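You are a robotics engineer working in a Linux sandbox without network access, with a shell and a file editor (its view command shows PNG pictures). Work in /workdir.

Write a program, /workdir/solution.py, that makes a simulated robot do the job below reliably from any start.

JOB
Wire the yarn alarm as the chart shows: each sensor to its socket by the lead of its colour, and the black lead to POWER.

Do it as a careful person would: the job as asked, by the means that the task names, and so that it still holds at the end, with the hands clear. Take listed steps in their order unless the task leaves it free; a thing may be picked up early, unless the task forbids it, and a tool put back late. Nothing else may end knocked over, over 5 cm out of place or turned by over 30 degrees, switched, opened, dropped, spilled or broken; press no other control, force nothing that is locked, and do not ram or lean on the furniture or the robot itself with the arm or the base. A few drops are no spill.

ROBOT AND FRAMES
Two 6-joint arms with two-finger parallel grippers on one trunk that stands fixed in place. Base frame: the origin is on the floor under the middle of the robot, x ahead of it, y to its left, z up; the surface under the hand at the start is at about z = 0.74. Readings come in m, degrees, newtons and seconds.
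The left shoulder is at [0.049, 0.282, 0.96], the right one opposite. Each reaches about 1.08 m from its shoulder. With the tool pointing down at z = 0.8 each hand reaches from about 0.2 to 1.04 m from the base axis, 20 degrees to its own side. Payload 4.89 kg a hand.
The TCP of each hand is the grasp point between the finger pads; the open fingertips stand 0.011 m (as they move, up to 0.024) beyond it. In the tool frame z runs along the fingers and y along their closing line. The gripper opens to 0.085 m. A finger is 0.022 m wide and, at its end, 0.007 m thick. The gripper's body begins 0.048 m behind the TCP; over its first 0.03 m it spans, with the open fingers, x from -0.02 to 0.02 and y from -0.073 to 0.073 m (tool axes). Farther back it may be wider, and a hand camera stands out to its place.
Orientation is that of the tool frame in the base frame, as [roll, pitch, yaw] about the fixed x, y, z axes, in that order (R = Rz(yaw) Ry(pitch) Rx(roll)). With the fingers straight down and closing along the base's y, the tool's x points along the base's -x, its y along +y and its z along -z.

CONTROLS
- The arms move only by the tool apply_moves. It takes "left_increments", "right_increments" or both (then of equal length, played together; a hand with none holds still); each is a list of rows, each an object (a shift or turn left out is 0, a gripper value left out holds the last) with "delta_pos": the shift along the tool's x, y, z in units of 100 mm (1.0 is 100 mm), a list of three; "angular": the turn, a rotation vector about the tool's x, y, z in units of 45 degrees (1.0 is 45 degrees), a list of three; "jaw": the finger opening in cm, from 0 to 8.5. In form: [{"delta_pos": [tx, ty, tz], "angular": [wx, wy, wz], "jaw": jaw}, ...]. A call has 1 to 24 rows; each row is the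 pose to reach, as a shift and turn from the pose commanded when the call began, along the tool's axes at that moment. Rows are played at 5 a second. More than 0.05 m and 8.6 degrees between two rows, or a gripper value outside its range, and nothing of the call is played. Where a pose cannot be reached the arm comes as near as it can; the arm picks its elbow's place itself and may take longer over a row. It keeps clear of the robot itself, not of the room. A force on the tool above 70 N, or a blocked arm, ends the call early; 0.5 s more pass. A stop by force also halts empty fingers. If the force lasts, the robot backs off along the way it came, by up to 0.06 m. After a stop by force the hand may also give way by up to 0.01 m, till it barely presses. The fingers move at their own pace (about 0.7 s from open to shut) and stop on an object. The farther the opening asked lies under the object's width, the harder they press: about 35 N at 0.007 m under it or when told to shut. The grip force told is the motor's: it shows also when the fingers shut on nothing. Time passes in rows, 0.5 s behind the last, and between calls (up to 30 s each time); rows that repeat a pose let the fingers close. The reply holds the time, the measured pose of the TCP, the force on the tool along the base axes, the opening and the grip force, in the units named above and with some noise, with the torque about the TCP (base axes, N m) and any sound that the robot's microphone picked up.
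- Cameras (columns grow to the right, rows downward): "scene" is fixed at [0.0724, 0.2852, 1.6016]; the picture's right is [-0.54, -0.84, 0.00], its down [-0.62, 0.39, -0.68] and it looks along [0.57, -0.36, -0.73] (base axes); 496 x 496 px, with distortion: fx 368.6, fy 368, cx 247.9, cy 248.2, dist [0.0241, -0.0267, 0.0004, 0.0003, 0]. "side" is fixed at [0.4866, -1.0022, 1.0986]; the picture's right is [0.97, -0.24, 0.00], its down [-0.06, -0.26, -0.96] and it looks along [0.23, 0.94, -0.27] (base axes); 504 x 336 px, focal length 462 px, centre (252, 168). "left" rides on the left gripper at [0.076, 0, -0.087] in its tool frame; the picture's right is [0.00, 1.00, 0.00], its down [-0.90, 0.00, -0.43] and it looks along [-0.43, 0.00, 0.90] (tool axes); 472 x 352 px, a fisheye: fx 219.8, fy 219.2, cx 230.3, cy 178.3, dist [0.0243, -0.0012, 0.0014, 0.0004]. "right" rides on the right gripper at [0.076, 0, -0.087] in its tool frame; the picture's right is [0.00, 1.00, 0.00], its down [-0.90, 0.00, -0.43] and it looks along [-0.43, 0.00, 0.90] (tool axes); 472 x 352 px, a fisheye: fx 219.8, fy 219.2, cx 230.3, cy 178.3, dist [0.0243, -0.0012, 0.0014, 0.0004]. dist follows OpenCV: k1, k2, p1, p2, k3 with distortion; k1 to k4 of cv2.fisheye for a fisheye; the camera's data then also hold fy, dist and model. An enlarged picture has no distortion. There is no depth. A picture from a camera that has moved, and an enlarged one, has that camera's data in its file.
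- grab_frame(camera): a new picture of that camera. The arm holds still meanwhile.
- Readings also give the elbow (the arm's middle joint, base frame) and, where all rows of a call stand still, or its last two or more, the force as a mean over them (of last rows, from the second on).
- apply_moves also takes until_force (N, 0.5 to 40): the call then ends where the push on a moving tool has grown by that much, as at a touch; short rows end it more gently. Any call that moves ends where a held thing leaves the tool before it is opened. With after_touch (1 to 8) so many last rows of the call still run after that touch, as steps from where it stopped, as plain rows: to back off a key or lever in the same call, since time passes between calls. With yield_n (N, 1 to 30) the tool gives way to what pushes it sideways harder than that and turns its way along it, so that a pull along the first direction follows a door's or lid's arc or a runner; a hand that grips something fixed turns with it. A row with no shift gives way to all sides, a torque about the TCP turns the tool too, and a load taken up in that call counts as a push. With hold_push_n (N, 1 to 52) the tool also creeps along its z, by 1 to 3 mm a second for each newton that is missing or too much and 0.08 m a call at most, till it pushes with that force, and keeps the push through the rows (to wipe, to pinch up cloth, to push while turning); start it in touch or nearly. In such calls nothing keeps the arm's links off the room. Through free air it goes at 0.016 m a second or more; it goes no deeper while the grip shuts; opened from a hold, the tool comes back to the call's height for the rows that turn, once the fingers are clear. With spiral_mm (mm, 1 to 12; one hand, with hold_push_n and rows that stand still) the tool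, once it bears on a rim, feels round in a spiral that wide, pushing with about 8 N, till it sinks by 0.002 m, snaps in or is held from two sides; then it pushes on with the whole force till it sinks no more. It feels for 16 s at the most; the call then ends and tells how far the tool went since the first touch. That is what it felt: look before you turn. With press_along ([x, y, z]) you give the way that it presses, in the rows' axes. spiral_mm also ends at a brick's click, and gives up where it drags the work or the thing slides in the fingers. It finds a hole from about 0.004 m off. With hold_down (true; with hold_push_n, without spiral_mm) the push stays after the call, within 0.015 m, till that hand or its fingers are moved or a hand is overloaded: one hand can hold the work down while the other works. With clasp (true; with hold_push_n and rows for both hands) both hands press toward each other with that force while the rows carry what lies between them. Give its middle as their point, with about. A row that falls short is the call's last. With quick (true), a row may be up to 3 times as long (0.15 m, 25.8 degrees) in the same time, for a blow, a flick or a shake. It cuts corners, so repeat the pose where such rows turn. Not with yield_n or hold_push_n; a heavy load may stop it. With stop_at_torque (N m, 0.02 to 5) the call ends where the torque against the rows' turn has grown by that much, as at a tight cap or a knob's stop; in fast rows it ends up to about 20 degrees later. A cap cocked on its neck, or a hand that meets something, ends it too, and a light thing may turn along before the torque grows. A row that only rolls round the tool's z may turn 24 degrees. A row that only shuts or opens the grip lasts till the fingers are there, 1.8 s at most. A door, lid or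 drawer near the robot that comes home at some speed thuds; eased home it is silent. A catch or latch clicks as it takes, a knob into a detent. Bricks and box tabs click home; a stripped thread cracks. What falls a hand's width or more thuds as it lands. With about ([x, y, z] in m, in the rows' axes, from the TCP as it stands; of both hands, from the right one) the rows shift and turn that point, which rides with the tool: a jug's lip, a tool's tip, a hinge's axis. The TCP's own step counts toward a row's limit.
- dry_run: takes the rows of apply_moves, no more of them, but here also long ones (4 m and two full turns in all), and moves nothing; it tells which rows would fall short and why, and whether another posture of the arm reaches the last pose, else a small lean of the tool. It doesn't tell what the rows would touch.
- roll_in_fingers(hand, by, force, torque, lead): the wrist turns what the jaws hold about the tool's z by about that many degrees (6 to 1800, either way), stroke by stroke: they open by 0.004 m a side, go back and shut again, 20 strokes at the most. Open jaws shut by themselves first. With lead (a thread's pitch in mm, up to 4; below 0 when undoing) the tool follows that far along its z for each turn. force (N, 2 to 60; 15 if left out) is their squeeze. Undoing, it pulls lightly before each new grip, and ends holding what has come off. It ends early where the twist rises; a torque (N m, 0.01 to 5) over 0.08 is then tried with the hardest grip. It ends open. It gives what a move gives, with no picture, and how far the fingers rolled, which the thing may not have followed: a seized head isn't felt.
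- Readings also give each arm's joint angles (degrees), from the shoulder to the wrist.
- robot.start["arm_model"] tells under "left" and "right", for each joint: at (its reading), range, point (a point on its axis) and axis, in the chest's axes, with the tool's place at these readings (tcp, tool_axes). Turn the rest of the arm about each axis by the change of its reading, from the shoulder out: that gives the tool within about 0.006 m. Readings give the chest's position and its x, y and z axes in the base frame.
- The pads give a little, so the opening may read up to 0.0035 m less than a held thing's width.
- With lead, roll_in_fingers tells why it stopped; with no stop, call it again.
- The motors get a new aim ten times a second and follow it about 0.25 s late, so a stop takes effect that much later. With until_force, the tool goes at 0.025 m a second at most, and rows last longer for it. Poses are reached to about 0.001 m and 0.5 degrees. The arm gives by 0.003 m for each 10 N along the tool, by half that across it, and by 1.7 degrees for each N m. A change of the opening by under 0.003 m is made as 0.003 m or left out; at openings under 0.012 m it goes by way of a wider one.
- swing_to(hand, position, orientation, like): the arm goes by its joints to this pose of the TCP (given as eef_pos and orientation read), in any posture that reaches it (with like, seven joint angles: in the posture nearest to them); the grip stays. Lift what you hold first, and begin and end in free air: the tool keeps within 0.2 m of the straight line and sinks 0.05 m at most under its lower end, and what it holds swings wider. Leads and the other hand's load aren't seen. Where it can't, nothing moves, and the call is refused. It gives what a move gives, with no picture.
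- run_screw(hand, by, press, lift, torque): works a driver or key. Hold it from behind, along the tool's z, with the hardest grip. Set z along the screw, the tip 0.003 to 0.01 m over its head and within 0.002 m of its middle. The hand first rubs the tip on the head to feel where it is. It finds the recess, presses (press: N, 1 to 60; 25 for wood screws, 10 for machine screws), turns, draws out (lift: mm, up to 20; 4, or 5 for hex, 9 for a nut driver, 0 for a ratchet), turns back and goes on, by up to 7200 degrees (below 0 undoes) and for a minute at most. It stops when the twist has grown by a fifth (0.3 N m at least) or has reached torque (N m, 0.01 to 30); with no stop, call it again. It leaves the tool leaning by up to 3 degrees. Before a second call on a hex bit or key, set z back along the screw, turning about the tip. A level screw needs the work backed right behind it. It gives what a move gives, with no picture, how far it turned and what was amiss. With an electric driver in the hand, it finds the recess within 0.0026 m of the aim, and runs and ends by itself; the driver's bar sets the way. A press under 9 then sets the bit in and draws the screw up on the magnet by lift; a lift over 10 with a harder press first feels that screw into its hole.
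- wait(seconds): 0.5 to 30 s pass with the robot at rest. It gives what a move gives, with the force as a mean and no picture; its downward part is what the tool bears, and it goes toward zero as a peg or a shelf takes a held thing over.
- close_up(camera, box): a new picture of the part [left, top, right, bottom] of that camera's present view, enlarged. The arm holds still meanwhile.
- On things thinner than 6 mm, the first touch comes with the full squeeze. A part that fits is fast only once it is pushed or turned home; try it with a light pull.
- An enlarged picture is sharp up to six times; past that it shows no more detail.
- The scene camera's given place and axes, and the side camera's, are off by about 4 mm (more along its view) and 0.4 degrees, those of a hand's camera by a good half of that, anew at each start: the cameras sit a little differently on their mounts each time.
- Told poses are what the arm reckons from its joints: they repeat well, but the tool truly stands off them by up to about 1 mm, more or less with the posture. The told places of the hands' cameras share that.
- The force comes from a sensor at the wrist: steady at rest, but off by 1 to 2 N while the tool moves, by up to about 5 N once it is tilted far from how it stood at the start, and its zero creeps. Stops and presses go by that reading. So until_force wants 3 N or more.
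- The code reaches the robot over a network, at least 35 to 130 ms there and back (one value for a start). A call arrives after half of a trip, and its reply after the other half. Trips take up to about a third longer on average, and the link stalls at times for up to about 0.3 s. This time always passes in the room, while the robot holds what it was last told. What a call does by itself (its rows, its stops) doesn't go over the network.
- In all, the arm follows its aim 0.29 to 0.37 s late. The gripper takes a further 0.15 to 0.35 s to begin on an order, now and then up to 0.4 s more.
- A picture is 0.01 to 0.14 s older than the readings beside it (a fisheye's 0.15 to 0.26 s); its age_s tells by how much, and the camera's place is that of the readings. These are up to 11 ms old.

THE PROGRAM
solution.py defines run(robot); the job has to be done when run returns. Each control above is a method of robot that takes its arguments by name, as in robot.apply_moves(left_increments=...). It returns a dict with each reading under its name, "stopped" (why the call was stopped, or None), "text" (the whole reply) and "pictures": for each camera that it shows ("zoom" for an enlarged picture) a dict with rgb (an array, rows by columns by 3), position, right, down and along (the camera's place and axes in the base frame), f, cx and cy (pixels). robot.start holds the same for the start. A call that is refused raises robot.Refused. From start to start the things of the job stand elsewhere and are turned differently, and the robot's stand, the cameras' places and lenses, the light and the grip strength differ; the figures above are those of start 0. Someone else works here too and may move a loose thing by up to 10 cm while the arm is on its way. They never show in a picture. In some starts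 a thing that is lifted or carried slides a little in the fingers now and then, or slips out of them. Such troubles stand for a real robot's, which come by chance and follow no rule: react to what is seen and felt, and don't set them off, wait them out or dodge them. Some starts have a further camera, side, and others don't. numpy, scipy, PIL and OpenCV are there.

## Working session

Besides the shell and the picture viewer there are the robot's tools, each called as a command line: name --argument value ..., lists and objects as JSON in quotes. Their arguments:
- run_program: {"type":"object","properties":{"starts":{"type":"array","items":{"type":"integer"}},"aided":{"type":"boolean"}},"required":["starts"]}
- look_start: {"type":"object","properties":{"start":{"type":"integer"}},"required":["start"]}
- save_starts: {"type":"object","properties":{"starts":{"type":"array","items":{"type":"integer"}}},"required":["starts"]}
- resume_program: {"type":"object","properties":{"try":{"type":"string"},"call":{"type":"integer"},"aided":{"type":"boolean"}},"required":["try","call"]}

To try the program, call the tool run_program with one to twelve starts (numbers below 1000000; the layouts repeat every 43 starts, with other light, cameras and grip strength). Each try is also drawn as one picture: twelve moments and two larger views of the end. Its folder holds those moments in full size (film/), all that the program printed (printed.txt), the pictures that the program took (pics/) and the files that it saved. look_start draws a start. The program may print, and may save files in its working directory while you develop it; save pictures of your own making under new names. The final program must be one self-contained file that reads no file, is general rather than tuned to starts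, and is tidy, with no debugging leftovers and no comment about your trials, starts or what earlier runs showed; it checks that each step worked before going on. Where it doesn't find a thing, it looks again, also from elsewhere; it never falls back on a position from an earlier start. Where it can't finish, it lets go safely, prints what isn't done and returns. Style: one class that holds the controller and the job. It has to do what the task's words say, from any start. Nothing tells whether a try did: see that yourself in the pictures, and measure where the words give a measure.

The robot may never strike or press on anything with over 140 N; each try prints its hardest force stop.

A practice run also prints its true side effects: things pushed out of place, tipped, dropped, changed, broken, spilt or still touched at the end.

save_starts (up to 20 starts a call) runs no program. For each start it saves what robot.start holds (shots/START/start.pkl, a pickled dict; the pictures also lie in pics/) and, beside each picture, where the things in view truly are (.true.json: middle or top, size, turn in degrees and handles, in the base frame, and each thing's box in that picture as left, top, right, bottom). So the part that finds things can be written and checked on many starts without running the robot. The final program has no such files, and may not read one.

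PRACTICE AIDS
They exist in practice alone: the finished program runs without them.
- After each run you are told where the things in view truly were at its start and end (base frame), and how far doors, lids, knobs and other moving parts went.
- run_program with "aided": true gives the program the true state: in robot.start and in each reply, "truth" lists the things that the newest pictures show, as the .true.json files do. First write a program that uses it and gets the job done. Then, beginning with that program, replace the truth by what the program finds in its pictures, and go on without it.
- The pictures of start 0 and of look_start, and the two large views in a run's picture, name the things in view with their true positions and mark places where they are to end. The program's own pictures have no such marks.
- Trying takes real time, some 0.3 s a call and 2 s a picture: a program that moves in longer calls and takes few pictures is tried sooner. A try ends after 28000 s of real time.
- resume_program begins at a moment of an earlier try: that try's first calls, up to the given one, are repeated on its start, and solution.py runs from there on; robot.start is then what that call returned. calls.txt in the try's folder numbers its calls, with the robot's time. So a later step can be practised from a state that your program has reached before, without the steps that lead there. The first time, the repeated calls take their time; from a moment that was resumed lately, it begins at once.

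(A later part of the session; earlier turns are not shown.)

```bash
cd /workdir && cat src/e_job.py; cat src/z_dev.py
```

```text
    # ------------------------------------------------------------------------------ picking up

    def lookouts(self):
        """Poses from which to search the table: each hand's home first, then other places."""
        yield {hand: self.home(hand) for hand in HANDS}
        for ahead, aside in ((0.2, 0.36), (-0.03, 0.3), (0.08, 0.5)):
            yield {hand: self.viewpoint(hand, self.place(ahead, SIDE[hand] * aside), 0.38) for hand in HANDS}
        for hand in HANDS:
            yield {OTHER[hand]: self.home(OTHER[hand]),
                   hand: self.viewpoint(hand, self.place(0.07, SIDE[hand] * 0.06), 0.35)}

    def lying_plugs(self, hand, colour):
        """The loose plugs of a colour that a hand sees: front, axis and whether a cable runs beside each."""
        pic = self.overviews[hand] = self.look(hand)
        middle = np.append(pic["position"][:2], self.table + BARREL_RADIUS) + heading(0) * 0.06
        plane = grid(middle, heading(0), heading(90), span(0.26, 0.0015), span(0.26, 0.0015))
        allowed = self.past_fingers(hand, plane) & (self.distance(plane) > 0.002)
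        plugs = []
        for _, front, axis in find_plugs(pic, colour, plane, allowed):
            near = self.look_at_plug(hand, front, axis)
            front, axis, shown = fit_plug([near], colour, front, axis, [0.005, 0.005, 0.001], [0.03, 0.03, 0.2])
            if shown > 0.75:
                beside = grid(front, -axis, np.cross(UP, axis), np.arange(0.013, 0.026, 0.001), span(0.021, 0.001))
                others = [likeness(near, c) for c in (*COLOURS, "black") if c != "black" or colour != "black"]
                cables = cv2.erode(sample(near, np.max(others, 0), beside), np.ones((2, 2)))
                plugs.append((front, axis, np.delete(cables, range(12, 32), 1).sum() > 6))
            if len(plugs) == (1 if colour == "black" else 2):
                break
        return plugs

    def grasp(self, front, axis, lean, way, crowded):
        """The pose that takes a lying plug with one corner of the pads just over the table or over a cable.

        The fingers lean toward the pin if way is 1, and toward the cable if it is -1.
        """
        axes = leaning(azimuth_of(-way * axis), -lean)
        corner = front - axis * (BARREL_LENGTH / 2 + way * (0.005 if lean else PAD_HALF_WIDTH))
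        return corner - UP * (0.0025 if crowded else 0.0053) - axes @ [-PAD_HALF_WIDTH, 0, PAD_END], axes

    def room(self, hand, position, axes):
        """The least gap round a hand that comes down to a pose on the table; below 0 if it can't get there."""
        if not all(self.reaches(hand, position + UP * up, axes) for up in (0, 0.1)):
            return -1.0
        return min(self.clearance(hand, position + UP * up, axes, jaw)
                   for up, jaw in ((0, 2.4), (0.02, 2.4), (0.05, 4), (0.1, 7), (0.16, 7)))

    def choose_grasp(self, plugs, failed):
        """The best hand, plug and grasp. Only a flat grasp is fit for plugging in; others need a second grip."""
        choices = []
        for (front, axis, crowded), hand, (lean, way, cost) in product(plugs, HANDS, GRASPS):
            position, axes = self.grasp(front, axis, lean, way, crowded)
            gap = self.room(hand, position, axes)
            aside = SIDE[hand] * (self.wrist(hand, position, axes[:, 2])[0][0] - self.origin)[1]
            cost += 2 * crowded + 1.5 * (gap < 0.006) + 20 * max(-aside, 0) - min(gap, 0.03) * 20
            cost += 2 * sum(np.linalg.norm(front - place) < 0.02 and old in (None, (lean, way)) for place, old in failed)
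            if gap > 0.002 and aside > -0.1:
                choices.append((cost, len(choices), hand, front, axis, (lean, way, crowded)))
        return min(choices)[2:] if choices else None

    def pick_up(self, colour, failed):
        """Find a loose plug of this colour and lift it a little."""
        for views in self.lookouts():
            self.travel(views, within=0.03, jaw=8.5, rest=3)
            choice = self.choose_grasp([plug for hand in views for plug in self.lying_plugs(hand, colour)], failed)
            if choice:
                break
        else:
            raise RuntimeError(f"no {colour} plug was found within reach")
        hand, front, axis, manner = choice
        failed.append((front, manner[:2]))
        self.travel({OTHER[hand]: self.home(OTHER[hand])}, within=0.03)
        position, axes = self.grasp(front, axis, *manner)
        aside = max((axes[:, 1] * 0.035, axes[:, 1] * -0.035),
                    key=lambda v: self.clearance(hand, position + UP * 0.08 + v, axes, 7))
        self.travel({hand: (position + UP * 0.08 + aside, axes)}, height=0.2, jaw=7.0, rest=4)
        pics = [self.look_at_plug(hand, front, axis)]
        self.go({hand: (position + UP * 0.05, axes)}, jaw=4.0, rest=4)
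        pics.append(self.look_at_plug(hand, front, axis))
        front, axis, shown = fit_plug(pics, colour, front, axis, [0.004, 0.004, 0.001], [0.03, 0.03, 0.1])
        if shown < 0.6:
            raise RuntimeError(f"the {colour} plug is no longer where it was seen")
        position, axes = self.grasp(front, axis, *manner)
        self.go({hand: (position + UP * 0.02, axes)}, jaw=2.4, rest=4)
        if not self.move({hand: (position, axes)}, pace=0.003, until_force=4):
            self.shift(hand, UP * 0.002)
        self.shut(hand, front, axis)
        self.shift(hand, UP * 0.04, pace=0.01, rest=3)
        self.check_grip(hand, colour)
        failed.pop()

    def check_grip(self, hand, colour):
        """Measure how the plug now sits in the fingers; a plug that is not made out spoils the grip."""
        (position, axes), (front, axis) = self.pose(hand), self.held[hand]
        front, axis = position + axes @ front, axes @ axis
        frame = np.stack([np.cross(axes[:, 1], axis), axes[:, 1], axis], 1)
        pic, fits = self.look_at_plug(hand, front, axis), []
        for slide in (0, -0.004, 0.004, -0.008, 0.008):
            fits.append(fit_plug([pic], colour, front + axis * slide, axis, [0.0004, 0.001, 0.002],
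                                 [0.008, 0.015, 0.008], reach=0.003, frame=frame))
            if fits[0][2] > 0.8:
                break
        front, axis, shown = max(fits, key=lambda fit: fit[2] + 0.1 * (fit is fits[0]))
        if shown > (0.25 if colour == "black" else 0.55):
            self.held[hand] = (axes.T @ (front - position), axes.T @ axis)
        else:
            self.spoilt.add(hand)

    def grips_well(self, hand):
        """Whether the grip will do for pushing the plug home."""
        front, axis = self.held[hand]
        x, _, z = (front - np.outer(np.arange(0, BARREL_LENGTH, 0.0005), axis)).T
        bite = 0.0005 * np.sum((np.abs(x) < PAD_HALF_WIDTH) & (z < PAD_END))
        free = (front - [PAD_HALF_WIDTH, 0, PAD_END]) @ axis
        lean = np.degrees(np.arctan2(axis[0], axis[2]))
        return hand not in self.spoilt and bite > 0.007 and free > 0.001 and 20 < lean < 55

    def put_down(self, hand, colour):
        """Lay the held plug on a free spot, turned so that it can be taken with a flat grasp."""
        (held_front, held_axis), pic, choices = self.held[hand], self.overviews[hand], []
        busy = np.max([likeness(pic, c) for c in (*COLOURS, "black") if c != colour], 0)
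        way = np.sign(held_axis[0])
        lean = min(way * np.degrees(np.arcsin(held_axis[2])), 90 - PLUG_LEAN)
        for ahead, aside, turn in product((0.04, 0.08, 0.12), (0.2, 0.23, 0.26, 0.29), (-90, -60, -30)):
            front, axis = self.place(ahead, SIDE[hand] * aside, BARREL_RADIUS), heading(self.yaw + SIDE[hand] * turn)
            axes = leaning(azimuth_of(-way * axis), -lean)
            pose = (front + UP * 0.003 - axes @ held_front, axes)
            gap = min(self.room(hand, *pose), self.room(hand, *self.grasp(front, axis, *GRASPS[0][:2], False)))
            spot = grid(front - axis * 0.02, axis, np.cross(UP, axis), span(0.04, 0.002), span(0.024, 0.002))
            cost = 20 * sample(pic, busy, spot).mean() + 10 * (gap < 0.004) + abs(turn + 90) / 300 + aside
            choices.append((cost, len(choices), pose))
        position, axes = min(choices)[2]
        self.travel({hand: (position + UP * 0.03, axes)}, height=0.1, pace=0.02)
        self.move({hand: (position, axes)}, pace=0.004, until_force=4)
        self.open(hand, 2.4)
        self.shift(hand, UP * 0.05, pace=0.015)
        return position + axes @ held_front

    # --------------------------------------------------------------------------- the other end

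    def upright_grasp(self, front, azimuth, lean=HANGING_LEAN, axis=-UP):
        """The pose that takes a plug which points more or less down, fit for pushing it home."""
        away = np.degrees(np.arctan2(axis @ heading(azimuth), -axis[2]))
        axes = turn_between(-UP, axis) @ leaning(azimuth, min(lean - 0.65 * min(away, 0), 58 - away))
        return front - axis * 0.009 - axes @ [0.005, 0, PAD_END], axes

    def hanging_poses(self, holder):
        """Where the free plug is to hang, over the table and in reach, and the holder's pose for that."""
        side, (front, axis) = SIDE[holder], self.held[holder]
        axes = leaning(side * 90, PLUG_LEAN - 90)
        rise = UP * HANG_LENGTH + axes @ axis * [0.075, 0.075, 0] - axes @ front
        for aside, ahead in product(np.arange(0.26, 0, -0.02), (0.06, 0.03)):
            place = self.place(ahead, side * aside, HANG_HEIGHT)
            beyond = self.upright_grasp(place + heading(side * 45) * 0.04, side * 45)
            if self.reaches(OTHER[holder], *beyond) and self.reaches(holder, place + rise, axes):
                break
        return place, (place + rise, axes)

    def hang(self, holder, calm):
        """Raise one plug till the other hangs free; to calm that one, touch it down on the table once more."""
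        place, top = self.hanging_poses(holder)
        if self.pose(holder)[0][2] < self.table + 0.12:
            self.shift(holder, UP * 0.1, pace=0.02)
        above = np.append(self.pose(holder)[0][:2], top[0][2])
        above = next((p for p in np.linspace(above, top[0], 8) if self.reaches(holder, p, top[1])), top[0])
        self.go({holder: (above, top[1])}, pace=0.025)
        self.go({holder: top}, pace=0.015)
        if calm:
            self.shift(holder, -UP * (HANG_HEIGHT + 0.01), pace=0.02, rest=6)
            self.shift(holder, UP * 0.06, pace=0.004)
            self.go({holder: top}, pace=0.015)
        return place

    def take_other_end(self, holder, colour, calm):
        """Let the lead hang from the holder and take its free plug with the other hand."""
        hand, azimuth, front = OTHER[holder], SIDE[holder] * 45, self.hang(holder, calm)
        position, axes = self.upright_grasp(front, azimuth)
        ahead, left, pics, rays = heading(azimuth), heading(azimuth + 90), [], []
        for aside in (-0.03, 0.03):
            view = (position - ahead * 0.11 + left * aside + UP * 0.04, axes)
            self.travel({hand: view}, height=SAFE_HEIGHT * (not pics), jaw=8.5, rest=5)
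            plane = grid(front, -UP, left, span(0.13, 0.001), span(0.1, 0.001))
            pics.append(self.look(hand, [front + UP * 0.11, front - UP * 0.09]))
            found = find_plugs(pics[-1], colour, plane, angles=range(-40, 41, 10))
            if not found:
                raise RuntimeError(f"the other {colour} plug does not hang free")
            rays.append(unit(found[0][1] - pics[-1]["position"]))
        across = [np.eye(3) - np.outer(ray, ray) for ray in rays]
        front = np.linalg.solve(sum(across), sum(m @ pic["position"] for m, pic in zip(across, pics)))
        front, axis, shown = fit_plug(pics, colour, front, found[0][2], 0.01, 0.2)
        if shown < 0.6 or axis[2] > -0.8:
            raise RuntimeError(f"the other {colour} plug does not hang straight")
        position, pics = self.upright_grasp(front, azimuth)[0], []
        for aside in (0.02, -0.02):
            self.go({hand: (position + left * aside - ahead * 0.025, axes)}, pace=0.015, jaw=8.5, rest=4)
            pics.append(self.look_at_plug(hand, front, axis))
        front, axis, shown = fit_plug(pics, colour, front, axis, 0.004, 0.1)
        if shown < 0.6:
            raise RuntimeError(f"the hanging {colour} plug does not keep still")
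        position, axes = self.upright_grasp(front, azimuth, axis=axis)
        self.go({hand: (position - ahead * 0.02, axes)}, jaw=4.0)
        self.go({hand: (position, axes)}, pace=0.008, rest=3)
        self.shut(hand, front, axis)
        self.check_grip(hand, colour)

    # ----------------------------------------------------------------------------- plugging in

    def over(self, hand, point, azimuth):
        """The pose that holds the hand's plug upright with the front of its barrel at a point."""
        if hand not in self.held:
            return self.upright_grasp(point, azimuth, PLUG_LEAN)
        (front, axis), axes = self.held[hand], leaning(azimuth, PLUG_LEAN)
        if self.grips_well(hand):
            axes = turn_between(axes @ axis, -UP) @ axes
        return point - axes @ front, axes

    def abreast(self):
        """Bring the two hands, which hold one lead, side by side over the box."""
        low = min(HANDS, key=lambda hand: self.pose(hand)[0][2])
        self.shift(low, UP * max(self.table + SAFE_HEIGHT - 0.02 - self.pose(low)[0][2], 0), pace=0.03)
        aside = np.clip(np.mean([self.pose(hand)[0][1] for hand in HANDS]) - self.origin[1], -0.1, 0.1)
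        self.go({hand: self.over(hand, self.place(0.02, aside + SIDE[hand] * 0.1, SAFE_HEIGHT - 0.02), -SIDE[hand] * 25)
                 for hand in HANDS}, pace=0.03)

    def approach(self, hand, key):
        """The cost of working at a hole with a hand, and the azimuth from which that is best done."""
        hole, choices = self.holes[key], []
        for azimuth in -SIDE[hand] * np.arange(-20, 61, 10):
            if all(self.reaches(hand, *self.over(hand, hole + UP * up, azimuth)) for up in (0, 0.1)):
                gap = self.clearance(hand, *self.over(hand, hole + UP * 0.003, azimuth), 2.0, but=key)
                if gap > 0:
                    choices.append((abs(azimuth + SIDE[hand] * 10) / 100 - 50 * min(gap, 0.012), azimuth))
        return min(choices, default=(np.inf, 0.0))

    def beside(self, hand, hole, height):
        """Where a hand keeps its end of the lead while the other hand is at a height over a hole."""
        point = hole + heading(self.yaw + 90) * SIDE[hand] * 0.18 - heading(self.yaw) * 0.06
        point[2] = max(hole[2] + height, self.table + 0.16)
        return self.over(hand, point, -SIDE[hand] * 35)

    def plug_in_next(self, colour, keys):
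        """Push one held plug into its hole, the sensor's first, while a second hand keeps the other end clear."""
        key, choices = keys[0], []
        for hand in self.held:
            cost, azimuth = self.approach(hand, key)
            if len(self.held) == 2:
                waiting = self.beside(OTHER[hand], self.holes[key], 0)[0]
< truncated lines 248-332 >
... across[..., None] * heading(azimuth + 90)
        odds = (1 + (along / 0.003) ** 2 + (across / 0.0012) ** 2) ** -2.5
        self.go({hand: self.over(hand, self.holes[key] + UP * 0.02, azimuth)}, rest=3)
        if not self.peck(hand, key, heading(azimuth + 90) * 0.005, -0.0035):
            floor = min(self.tip(hand, key)[2], 0.001) - (0.0017 if key[0] == "black" else 0.0023)
            for _ in range(20):
                self.shift(hand, UP * 0.005)
                aim = places[np.unravel_index(cv2.GaussianBlur(odds, (0, 0), 2.0).argmax(), odds.shape)]
                if self.peck(hand, key, aim, floor):
                    return
                off = np.linalg.norm((places - self.tip(hand, key))[..., :2], axis=-1)
                odds *= 1 - 0.9 * np.exp(-(off / CAPTURE) ** 4)
        self.spoilt.add(hand)
        self.shift(hand, UP * 0.03)
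        raise RuntimeError(f"the {key[0]} plug does not find its {key[1]}")

    def give_way(self, hand, idle):
        """Shift sideways till the hole no longer bears on the pin."""
        for _ in range(3):
            load = (self.force(hand) - idle) * [1, 1, 0]
            if np.linalg.norm(load) < 1.5:
                break
            self.shift(hand, load * 0.00018, rest=3)

    def push(self, hand, depth, force):
        """Push straight down and ease off again; true if a plug was heard to snap in."""
        aim = self.pose(hand)[0][2] - depth
        stopped = not self.shift(hand, -UP * depth, pace=0.002, rest=2, until_force=force)
        snapped = "snap" in str(self.now.get("heard"))
        if not stopped:
            self.shift(hand, UP * (self.pose(hand)[0][2] - aim), rest=2)
        return snapped

    def push_home(self, hand, key, azimuth):
        """Push the plug in by its barrel, or else by its shoulder; one that still stands proud is drawn out again."""
        position, axes = self.pose(hand)
        snapped = self.push(hand, (position + axes @ self.held[hand][0] - self.holes[key])[2] + 0.012, 25)
        self.open(hand, 2.4)
        for again in (False, True):
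            if again or not snapped:
                snapped = self.press_shoulder(hand, key, azimuth)
            self.shift(hand, axes[:, 2] * -0.06, pace=0.015, rest=4)
            height = self.standing_height(hand, key)
            if snapped if height is None else height < HOME:
                self.seated.add(key)
                return self.travel({hand: self.home(hand)}, within=0.03, jaw=8.5)
            if snapped or height is None:
                break
        if height is not None:
            self.draw_out(hand, key, azimuth, height)
        raise RuntimeError(f"the {key[0]} plug does not go home in its {key[1]}")

    def press_shoulder(self, hand, key, azimuth):
        """Shut the fingers on the plug's boot and press on the back of its barrel."""
        axes = leaning(azimuth, PLUG_LEAN)
        corner = self.holes[key] + UP * (BARREL_LENGTH + 0.012)
        self.go({hand: (corner - axes @ [PAD_HALF_WIDTH - 0.001, 0, PAD_END], axes)}, pace=0.01, rest=3)
        self.play({hand: [{"jaw": 0.0}] * 5})
        snapped = self.push(hand, 0.026, 32)
        self.open(hand, 2.4)
        return snapped

    def standing_height(self, hand, key):
        """How high the barrel of a plug stands over its hole, or None if no plug is seen there."""
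        hole = self.holes[key]
        pic = self.look_at_plug(hand, hole, -UP)
        fits = [fit_plug([pic], key[0], hole + UP * up, -UP, [0.0006, 0.0006, 0.004], 0.02) for up in (0.002, 0.009)]
        front, _, shown = max(fits, key=lambda fit: fit[2] + 0.1 * (fit is fits[0]))
        return (front - hole)[2] if shown > 0.5 else None

    def come_to(self, key):
        """Bring the handier of the two empty hands close to a hole; gives that hand and its azimuth."""
        _, azimuth, hand = min((*self.approach(hand, key), hand) for hand in HANDS)
        self.travel({OTHER[hand]: self.home(OTHER[hand])}, within=0.03, jaw=8.5)
        position, axes = self.over(hand, self.holes[key], azimuth)
        self.go({hand: self.pose(hand)}, jaw=2.4)
        self.travel({hand: (position - axes[:, 2] * 0.06, axes)}, pace=0.03, rest=4)
        return hand, azimuth

    def draw_out(self, hand, key, azimuth, height):
        """Take a plug that stands in its hole by the barrel and draw it out."""
        position, axes = self.over(hand, self.holes[key], azimuth)
        self.move({hand: (position + UP * (height + 0.002), axes)}, pace=0.005, until_force=6)
        self.shut(hand, self.holes[key] + UP * height, -UP)
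        self.seated.discard(key)
        self.shift(hand, UP * 0.04, pace=0.004, rest=3)
        self.check_grip(hand, key[0])

    def unplug(self, key):
        """Take a plug out of its hole again, so as to get hold of its lead."""
        hand, azimuth = self.come_to(key)
        height = self.standing_height(hand, key)
        self.proud.discard(key)
        if height is None:
            self.seated.discard(key)
            raise RuntimeError(f"no {key[0]} plug is in its {key[1]}")
        self.draw_out(hand, key, azimuth, height)

    # --------------------------------------------------------------------------------- the job

    def missing(self, colour):
        """The holes that still lack their plug of this colour, the sensor first."""
        return [key for key in self.holes if key[0] == colour and key not in self.seated]

    def stand_back(self):
        """Take the empty hands out of the way."""
        for hand in HANDS:
            if hand not in self.held:
                if self.now[f"{hand}_opening"] < 0.02:
                    self.open(hand, 2.4)
                self.travel({hand: self.home(hand)}, within=0.03, jaw=8.5)

    def wire(self, colour):
        """Seat the plugs of one lead, step by step from whatever state it is in."""
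        failed, setbacks, misses, upset = [], 0, 0, False
        for _ in range(50):
            keys, hands = self.missing(colour), sorted(self.held, key=self.grips_well)
            if not hands and (not keys or setbacks >= SETBACKS):
                break
            anchored = len(keys) == 1 and colour != "black"
            try:
                if upset:
                    upset = False
                    self.stand_back()
                elif not hands and (anchored or self.proud.intersection(keys)):
                    self.unplug(next(key for key in (*self.proud, *self.seated) if key[0] == colour))
                elif not hands:
                    self.pick_up(colour, failed)
                elif self.grips_well(hands[0]) and setbacks < SETBACKS and (misses < 3 or len(hands) == 2):
                    if len(hands) < len(keys):
                        misses += 1
                        self.take_other_end(hands[0], colour, calm=misses > 1 or setbacks > 0)
                    else:
                        misses = 0
                        self.plug_in_next(colour, keys)
                elif len(hands) == 2 or anchored:
                    self.open(hands[0], 4.0)
                    upset = True
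                else:
                    failed += [(self.put_down(hands[0], colour), None)] * (misses // 3 * 3)
                    misses = 0
            except (RuntimeError, self.robot.Refused) as setback:
                setbacks, upset = setbacks + 1, True
                print(f"{colour} lead: {setback}")

    def inspect(self):
        """Look whether every plug still sits home, from several sides and then from close by."""
        doubtful, self.popped = set(self.seated), False
        for hand, azimuth in (("right", 0), ("left", -25), ("right", 25)):
            if doubtful:
                self.travel({hand: self.viewpoint(hand, self.place(0.05, 0, 0.06), 0.33, 50, azimuth)}, within=0.03, rest=4)
                heights = {key: self.standing_height(hand, key) for key in sorted(doubtful)}
                doubtful = {key for key, height in heights.items() if height is None or height > HOME}
                self.stand_back()
        for key in sorted(doubtful):
            height = self.standing_height(self.come_to(key)[0], key)
            if height is None or height > HOME:
                self.seated.remove(key)
                self.proud.update([] if height is None else [key])
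        self.stand_back()

    def run(self):
        failures = dict.fromkeys((*COLOURS, "black"), 0)
        try:
            self.survey()
            for _ in range(16):
                colours = [colour for colour, count in failures.items() if self.missing(colour) and count < 3]
                if not colours:
                    break
                colour = min(colours, key=failures.get)
                self.wire(colour)
                failures[colour] += bool(self.missing(colour))
                if self.popped or len(colours) == 1:
                    self.inspect()
        except (RuntimeError, self.robot.Refused) as setback:
            print(f"The job was given up, as {setback}.")
        undone = [f"{colour} plug in its {end}" for colour, end in self.holes if (colour, end) not in self.seated]
        print("All leads are plugged in." if self.holes and not undone else "Not done: " + (", ".join(undone) or "all leads"))


def run(robot):
    YarnAlarmWirer(robot).run()


# ---- dev logging
MAX_SETBACKS = 7
import sys, time, pickle, traceback
np.set_printoptions(precision=4, suppress=True, linewidth=200)
LOG = open('log.txt', 'w', buffering=1)
def log(*a): print(*a, file=LOG)
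T = {}; HIST = {}
_W = YarnAlarmWirer
class Spy:
    def __init__(s, r): s.r = r; s.start = r.start; s.Refused = r.Refused; s.n = 0; s.truth = None
    def __getattr__(s, k):
        def f(**a):
            t = time.time(); o = getattr(s.r, k)(**a); s.n += 1; T[k] = T.get(k, 0) + time.time() - t
            if o.get('truth'): s.truth = o['truth']
            if k == 'apply_moves' and (o['stopped'] or o.get('heard') or 'until_force' in a):
                h = 'left' if 'left_increments' in a else 'right'
                log('   #%d' % s.n, h, a.get('until_force') and round(a['until_force']), '|', (o['stopped'] or '').replace('the force on the tool changed by as much as was asked', 'F').split(';')[0][:110], '|', o.get('heard'), o[h + '_eef_pos'], 'F', o[h + '_wrist_force'], o[h + '_opening'])
            return o
        return f
def _wrap(name, after=None):
    f = getattr(_W, name)
    def g(s, *a, **k):
        if not after: HIST[s.robot.n] = (dict(s.held), set(s.seated), set(s.spoilt))
        if not after: log('#%d t=%.0f' % (s.robot.n, s.now['clock']), name, *[x for x in a if isinstance(x, (str, tuple, float))])
        r = f(s, *a, **k)
        if after: after(s, r, *a)
        return r
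    setattr(_W, name, g)
for n in 'find_rig measure_holes read_chart pick_up take_other_end plug_in_next feel_into push_home press_shoulder put_down unplug draw_out come_to inspect'.split():
    if hasattr(_W, n): _wrap(n)
def _grip(s, r, hand, colour):
    p, R = s.pose(hand); f, a = s.held[hand]; t = [x for x in (s.robot.truth or []) if x['name'] == colour + ' plug']
    m = p + R @ (f - a * .011); e = ''
    if t:
        t = min(t, key=lambda x: np.linalg.norm(x['centre'] - m)); e = 'est-true(tool) %s' % np.round(R.T @ (m - t['centre']) * 1000, 1) + ' tilt %s est %.1f' % (t.get('tilt'), np.degrees(np.arcsin(abs((R @ a)[2]))))
    log('   #%d grip' % s.robot.n, hand, np.round(f * 1000, 1), 'ang %.1f' % np.degrees(np.arctan2(a[0], a[2])), 'ok' if s.grips_well(hand) else 'POOR', s.now[hand + '_opening'], e)
_wrap('check_grip', _grip)
_wrap('choose_grasp', lambda s, r, plugs, failed: log('   plugs', [(np.round(f - s.origin, 3).tolist(), round(azimuth_of(a)), bool(c)) for f, a, c in plugs], '->', r and (r[0], np.round(r[1] - s.origin, 3), r[3])))
_wrap('standing_height', lambda s, r, *a: log('   standing', r and round(r * 1000, 1)))
_wrap('push', lambda s, r, h, *a: log('   push', r, h in s.held and 'front h %.1f' % (1000 * ((s.pose(h)[0] + s.pose(h)[1] @ s.held[h][0])[2] - s.table))))
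P = []
_wrap('peck', lambda s, r, h, key, aim, floor: P.append(np.round(s.tip(h, key) * 1000, 1).tolist()))
_wrap('cable_by', lambda s, r, h, key: r is not None and log('   #%d CABLE' % s.robot.n, key, r))
_feel = _W.feel_into
def feel(s, h, key, az):
    P.clear()
    try: _feel(s, h, key, az)
    finally: log('   PECKS', len(P) - 1, key, h, P)
_W.feel_into = feel
_wrap('survey', lambda s, r: log('   origin', s.origin, s.yaw, 'mounts', {h: np.round(m * 1000, 1) for h, m in s.mounts.items()}, 'chart', s.chart[0] - s.origin, s.chart[1], {k[0]: round((s.origin[1] + .154 - v[1]) / .044) for k, v in s.holes.items() if k[1] == 'socket'}, 'sensor', s.holes['blue', 'sensor'] - s.origin))
_move = _W.move
def move(s, goals, *a, **k):
    if s.origin is not None:
        for h, g in goals.items():
            st = s.pose(h); c = [s.clearance(h, *s.between(h, st, g, u), s.now[h + '_opening'] * 100) for u in np.linspace(0, 1, 9)]
            if min(c) < min(.01, c[0] - .002, c[-1] - .002) or min(c) < 0 and np.linalg.norm(st[0] - g[0]) > .03: log('   TIGHT #%d' % s.robot.n, h, np.round(np.array(c) * 1000))
    r = _move(s, goals, *a, **k)
    for h, g in goals.items():
        e = s.pose(h)[0] - g[0]
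        if r and np.linalg.norm(e) > .006 and 'until_force' not in k and sys._getframe(2).f_code.co_name != 'push': log('   SHORT #%d' % s.robot.n, h, np.round(e * 1000, 1))
    return r
_W.move = move
_fit = fit_plug
def fit_plug(pics, colour, front, axis, *a, **k):
    r = _fit(pics, colour, front, axis, *a, **k)
    log('      fit', len(pics), 'moved', np.round((r[0] - front) * 1000, 1), 'turn %.1f' % np.degrees(np.linalg.norm(np.cross(axis, r[1]))), 'shown %.2f' % r[2], r[0], r[1])
    return r
_print = print
def print(*a, **k):
    _print(*a, **k)
    if 'file' not in k:
        _print('!!', *a, file=LOG); T['setbacks'] = T.get('setbacks', 0) + 1
        if T['setbacks'] >= MAX_SETBACKS and 'lead:' in a[0]: raise LookupError('dev stop')
def run(robot):
    w = _W(Spy(robot)); t = time.time()
    try: w.run()
    except LookupError as e: log('LOOKUP', e if type(e) is LookupError else traceback.format_exc())
    except Exception: log(traceback.format_exc())
    log('end', w.robot.n, w.now['clock'], sorted(w.seated), round(time.time() - t), {k: round(v) for k, v in T.items()}, 'cpu', round(time.process_time()))
    _print('seated', len(w.seated))
    pickle.dump({k: v for k, v in w.__dict__.items() if k not in ('robot', 'now')}, open('state.pkl', 'wb')); pickle.dump(HIST, open('hist.pkl', 'wb'))

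def revive(robot, run, call=None, **over):
    if call: over = {**dict(zip(('held', 'seated', 'spoilt'), pickle.load(open(f'/workdir/runs/{run}/hist.pkl', 'rb'))[call])), **over}
    st = pickle.load(open(f'/workdir/runs/{run}/state.pkl', 'rb')); w = _W.__new__(_W); w.__dict__.update(proud=set(), popped=False); w.__dict__.update(st); w.__dict__.update(over)
    w.robot = Spy(robot); w.now = robot.wait(seconds=.5); return w
```

```bash
cd /workdir && sed -n 238,345p src/e_job.py; cat ev.sh; cat ov.py cb.py pn.py
```

```text
        point[2] = max(hole[2] + height, self.table + 0.16)
        return self.over(hand, point, -SIDE[hand] * 35)

    def plug_in_next(self, colour, keys):
        """Push one held plug into its hole, the sensor's first, while a second hand keeps the other end clear."""
        key, choices = keys[0], []
        for hand in self.held:
            cost, azimuth = self.approach(hand, key)
            if len(self.held) == 2:
                waiting = self.beside(OTHER[hand], self.holes[key], 0)[0]
                cost += self.approach(OTHER[hand], keys[1])[0] + 3 * abs((waiting - self.holes[keys[1]])[1])
                cost += sum(abs((waiting - self.holes[k])[1]) < 0.05 for k in self.seated) * 0.3
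            choices.append((cost, hand, azimuth))
        cost, hand, azimuth = min(choices)
        if cost == np.inf:
            self.spoilt.update(self.held)
            raise RuntimeError(f"the {key[1]} for the {colour} plug is out of reach")
        hole, other = self.holes[key], OTHER[hand]
        if other in self.held:
            self.abreast()
        for height in self.way_to(hand, key, azimuth):
            goals = {hand: self.over(hand, hole + UP * height, azimuth)}
            if other in self.held:
                goals[other] = self.beside(other, hole, height)
            self.go(goals, pace=0.025, rest=3)
        self.clear_hole(hand, key, azimuth)
        self.check_grip(hand, colour)
        if not self.grips_well(hand):
            raise RuntimeError(f"the {colour} plug has shifted in the fingers")
        self.feel_into(hand, key, azimuth)
        self.push_home(hand, key, azimuth)

    def way_to(self, hand, key, azimuth):
        """Lift a plug that has a way to go, as far as its cable allows; gives the heights to stop at over its hole."""
        if key[0] == "black":
            self.shift(hand, UP * max(self.table + 0.12 - self.pose(hand)[0][2], 0), pace=0.02)
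            return 0.07, 0.03
        if len(self.held) == 1:
            position, axes = self.pose(hand)
            goal = self.over(hand, self.holes[key], azimuth)[0]
            self.go({hand: (np.append((2 * position + goal)[:2] / 3, self.table + SAFE_HEIGHT - 0.01), axes)}, pace=0.025)
        return 0.15, 0.03

    def tip(self, hand, key):
        """Where the tip of the held plug's pin is, seen from the mouth of a hole."""
        (position, axes), (front, axis) = self.pose(hand), self.held[hand]
        return position + axes @ (front + axis * (POWER_PIN_LENGTH if key[0] == "black" else PIN_LENGTH)) - self.holes[key]

    def cable_by(self, hand, key):
        """The direction from a hole to a cable that would be caught under the plug's barrel, or None."""
        hole = self.holes[key]
        plane = grid(hole + UP * CABLE_RADIUS, heading(0), heading(90), span(0.01, 0.0005), span(0.01, 0.0005))
        pic, offsets = self.look(hand, plane.reshape(-1, 3)), (plane - hole) * [1, 1, 0]
        distances = np.linalg.norm(offsets, axis=-1)
        for colour in COLOURS:
            seen = (sample(pic, likeness(pic, colour), plane) > 0.5) & (distances < 0.009)
            if np.sum(seen & (distances < 0.007)) > 12:
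                middle = offsets[seen].mean(0)
                across = np.linalg.svd(offsets[seen] - middle, full_matrices=False)[2][1]
                return across if across @ middle > 0 else -across
        return None

    def clear_hole(self, hand, key, azimuth):
        """Sweep cables away from a hole with the pin of the held plug, each time farther or the other way."""
        hole, hover = self.holes[key], self.pose(hand)
        for length, sense in ((0.025, 1), (0.045, 1), (0.045, -1), (0.06, 1), (0.06, -1)):
            way = self.cable_by(hand, key)
            if way is None:
                return
            way, low = way * sense, hover[0] - self.tip(hand, key) + UP * 0.0013
            while length > 0.012 and self.clearance(hand, low + way * length, hover[1], 1.3) < 0.001:
                length -= 0.002
            for position in (low - way * 0.012 + UP * 0.012, low - way * 0.012, low + way * length):
                if not self.move({hand: (position, hover[1])}, pace=0.005, until_force=5):
                    break
            self.shift(hand, UP * 0.015, pace=0.008)
            self.go({hand: hover}, pace=0.01, rest=4)

    def peck(self, hand, key, aim, floor):
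        """Lower the pin at a place by a hole till it bears lightly; true if it sinks under the floor instead."""
        self.shift(hand, aim + UP * 0.003 - self.tip(hand, key), rest=3)
        idle = self.force(hand)
        for step in (0.0045, 0.002, 0.002, 0.002):
            self.shift(hand, -UP * step, pace=0.002, rest=3)
            if self.tip(hand, key)[2] < floor:
                self.give_way(hand, idle)
                return True
            if (self.force(hand) - idle)[2] > 4.5:
                break
        return False

    def feel_into(self, hand, key, azimuth):
        """Touch the surface beside the hole, then peck where the hole is most likely to be till the pin sinks in."""
        along, across = np.meshgrid(span(0.007, 0.00025), span(0.004, 0.00025), indexing="ij")
        places = along[..., None] * heading(azimuth) + across[..., None] * heading(azimuth + 90)
        odds = (1 + (along / 0.003) ** 2 + (across / 0.0012) ** 2) ** -2.5
        self.go({hand: self.over(hand, self.holes[key] + UP * 0.02, azimuth)}, rest=3)
        if not self.peck(hand, key, heading(azimuth + 90) * 0.005, -0.0035):
            floor = min(self.tip(hand, key)[2], 0.001) - (0.0017 if key[0] == "black" else 0.0023)
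            for _ in range(20):
                self.shift(hand, UP * 0.005)
                aim = places[np.unravel_index(cv2.GaussianBlur(odds, (0, 0), 2.0).argmax(), odds.shape)]
                if self.peck(hand, key, aim, floor):
                    return
                off = np.linalg.norm((places - self.tip(hand, key))[..., :2], axis=-1)
                odds *= 1 - 0.9 * np.exp(-(off / CAPTURE) ** 4)
        self.spoilt.add(hand)
        self.shift(hand, UP * 0.03)
#!/bin/bash
# notable events of a run
for d in runs/$1_start*; do echo "== $d"; grep -E "pop|thud|!!|TIGHT|SHORT|unplug|inspect|come_to|put_down|CABLE|POOR|press_shoulder|left the tool|Traceback|PECKS ([5-9]|[12][0-9]|0)" $d/log.txt | sed -E 's/ \[\[.*//; s/ F \[.*//' | cut -c1-${2:-110}; done
import sys,re,pn
from tl import *
def overview(run,colour,hand='left'):
    L=open(f'runs/{run}/log.txt').read(); m=re.search(r'#(\d+) t=\d+ pick_up '+colour,L)
    if not m: return np.zeros((10,10,3),np.uint8)
    d,_,_=pn.pics(run); f=next(f for k,f in d.items() if k>int(m[1]) and f.endswith(hand+'.png'))
    st=pickle.load(open(f'runs/{run}/state.pkl','rb')); p=pic(run,int(f.split('/')[-1].split('_')[0]),hand)
    pl=grid(st['origin']+[.06,0,.06],-heading(0),-heading(90),span(.12,.0014),span(.2,.0014))
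    return np.clip(sample(p,p['rgb'].astype(np.float32),pl),0,255).astype(np.uint8)[...,::-1].copy()
if __name__=='__main__':
    runs=sorted(d.split('/')[-1] for d in glob.glob(f'runs/{sys.argv[1]}_start*')); ims=[];lab=[]
    for r in runs:
        for c in sys.argv[2:]:
            c,h=(c+':left').split(':')[:2]
            ims.append(overview(r,c,h));lab.append(r[9:]+' before '+c)
    mont(ims,'v/a.png',6,1,lab)
import sys,re,pn,cv2,numpy as np
from mont import mont
ims=[];lab=[]
for r in sys.argv[2:]:
    L=open(f'runs/{r}/log.txt').read(); d,_,_=pn.pics(r); seen=set()
    for m in re.finditer(r"#(\d+) CABLE \('"+sys.argv[1]+r"', '\w+'\) \[(.*?)\]",L):
        n=int(m[1]); nxt=min(k for k in d if k>n); w=np.array(m[2].split(),float)
        for k,t in ((n,'%.1f %.1f'%tuple(w[:2])),(nxt,'after')):
            if k in seen: lab[-1]=f'{r[9:]} #{k} {t}'; continue
            seen.add(k); ims.append(cv2.imread(d[k]));lab.append(f'{r[9:]} #{k} {t}')
mont(ims,'v/a.png',8,.42,lab)
import sys,glob,re
# picture file for the k-th picture call
def pics(run):
    calls=[l.split() for l in open(f'/workdir/runs/{run}/calls.txt')]
    fs=sorted([f for f in glob.glob(f'/workdir/runs/{run}/pics/*.png') if not f.split('/')[-1].startswith('000')],key=lambda f:int(f.split('/')[-1].split('_')[0]))
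    pc=[int(c[0]) for c in calls if c[3] in('close_up','grab_frame')]
    return dict(zip(pc,fs)),len(pc),len(fs)
if __name__=='__main__':
    d,a,b=pics(sys.argv[1]); lo,hi=int(sys.argv[2]),int(sys.argv[3])
    print(a,b,file=sys.stderr); print(' '.join(v for k,v in d.items() if lo<=k<=hi))
```

```bash
cd /workdir; ls; ls runs | tail -30
```

```text
__pycache__
build.sh
cal.pkl
cb.py
clean.py
dev.py
ev.sh
geo.py
good_022.py
kin.py
mont.py
ov.py
pics
pn.py
runs
shots
solution.py
src
src_020
start0
t1.py
t2.py
t3.py
t4.py
t5.py
t6.py
t7.py
t_bundle.py
t_fing.py
t_tilt.py
tilt.pkl
tl.py
v
016_start0
017_start0
018_start11
019_start0
019_start11
019_start21
019_start3
019_start30
019_start8
020_start0
020_start11
020_start21
020_start23
020_start3
020_start30
020_start36
020_start8
021_start21
022_start44
022_start45
022_start47
022_start48
022_start49
022_start50
022_start52
022_start53
022_start55
022_start56
022_start57
022_start58
```

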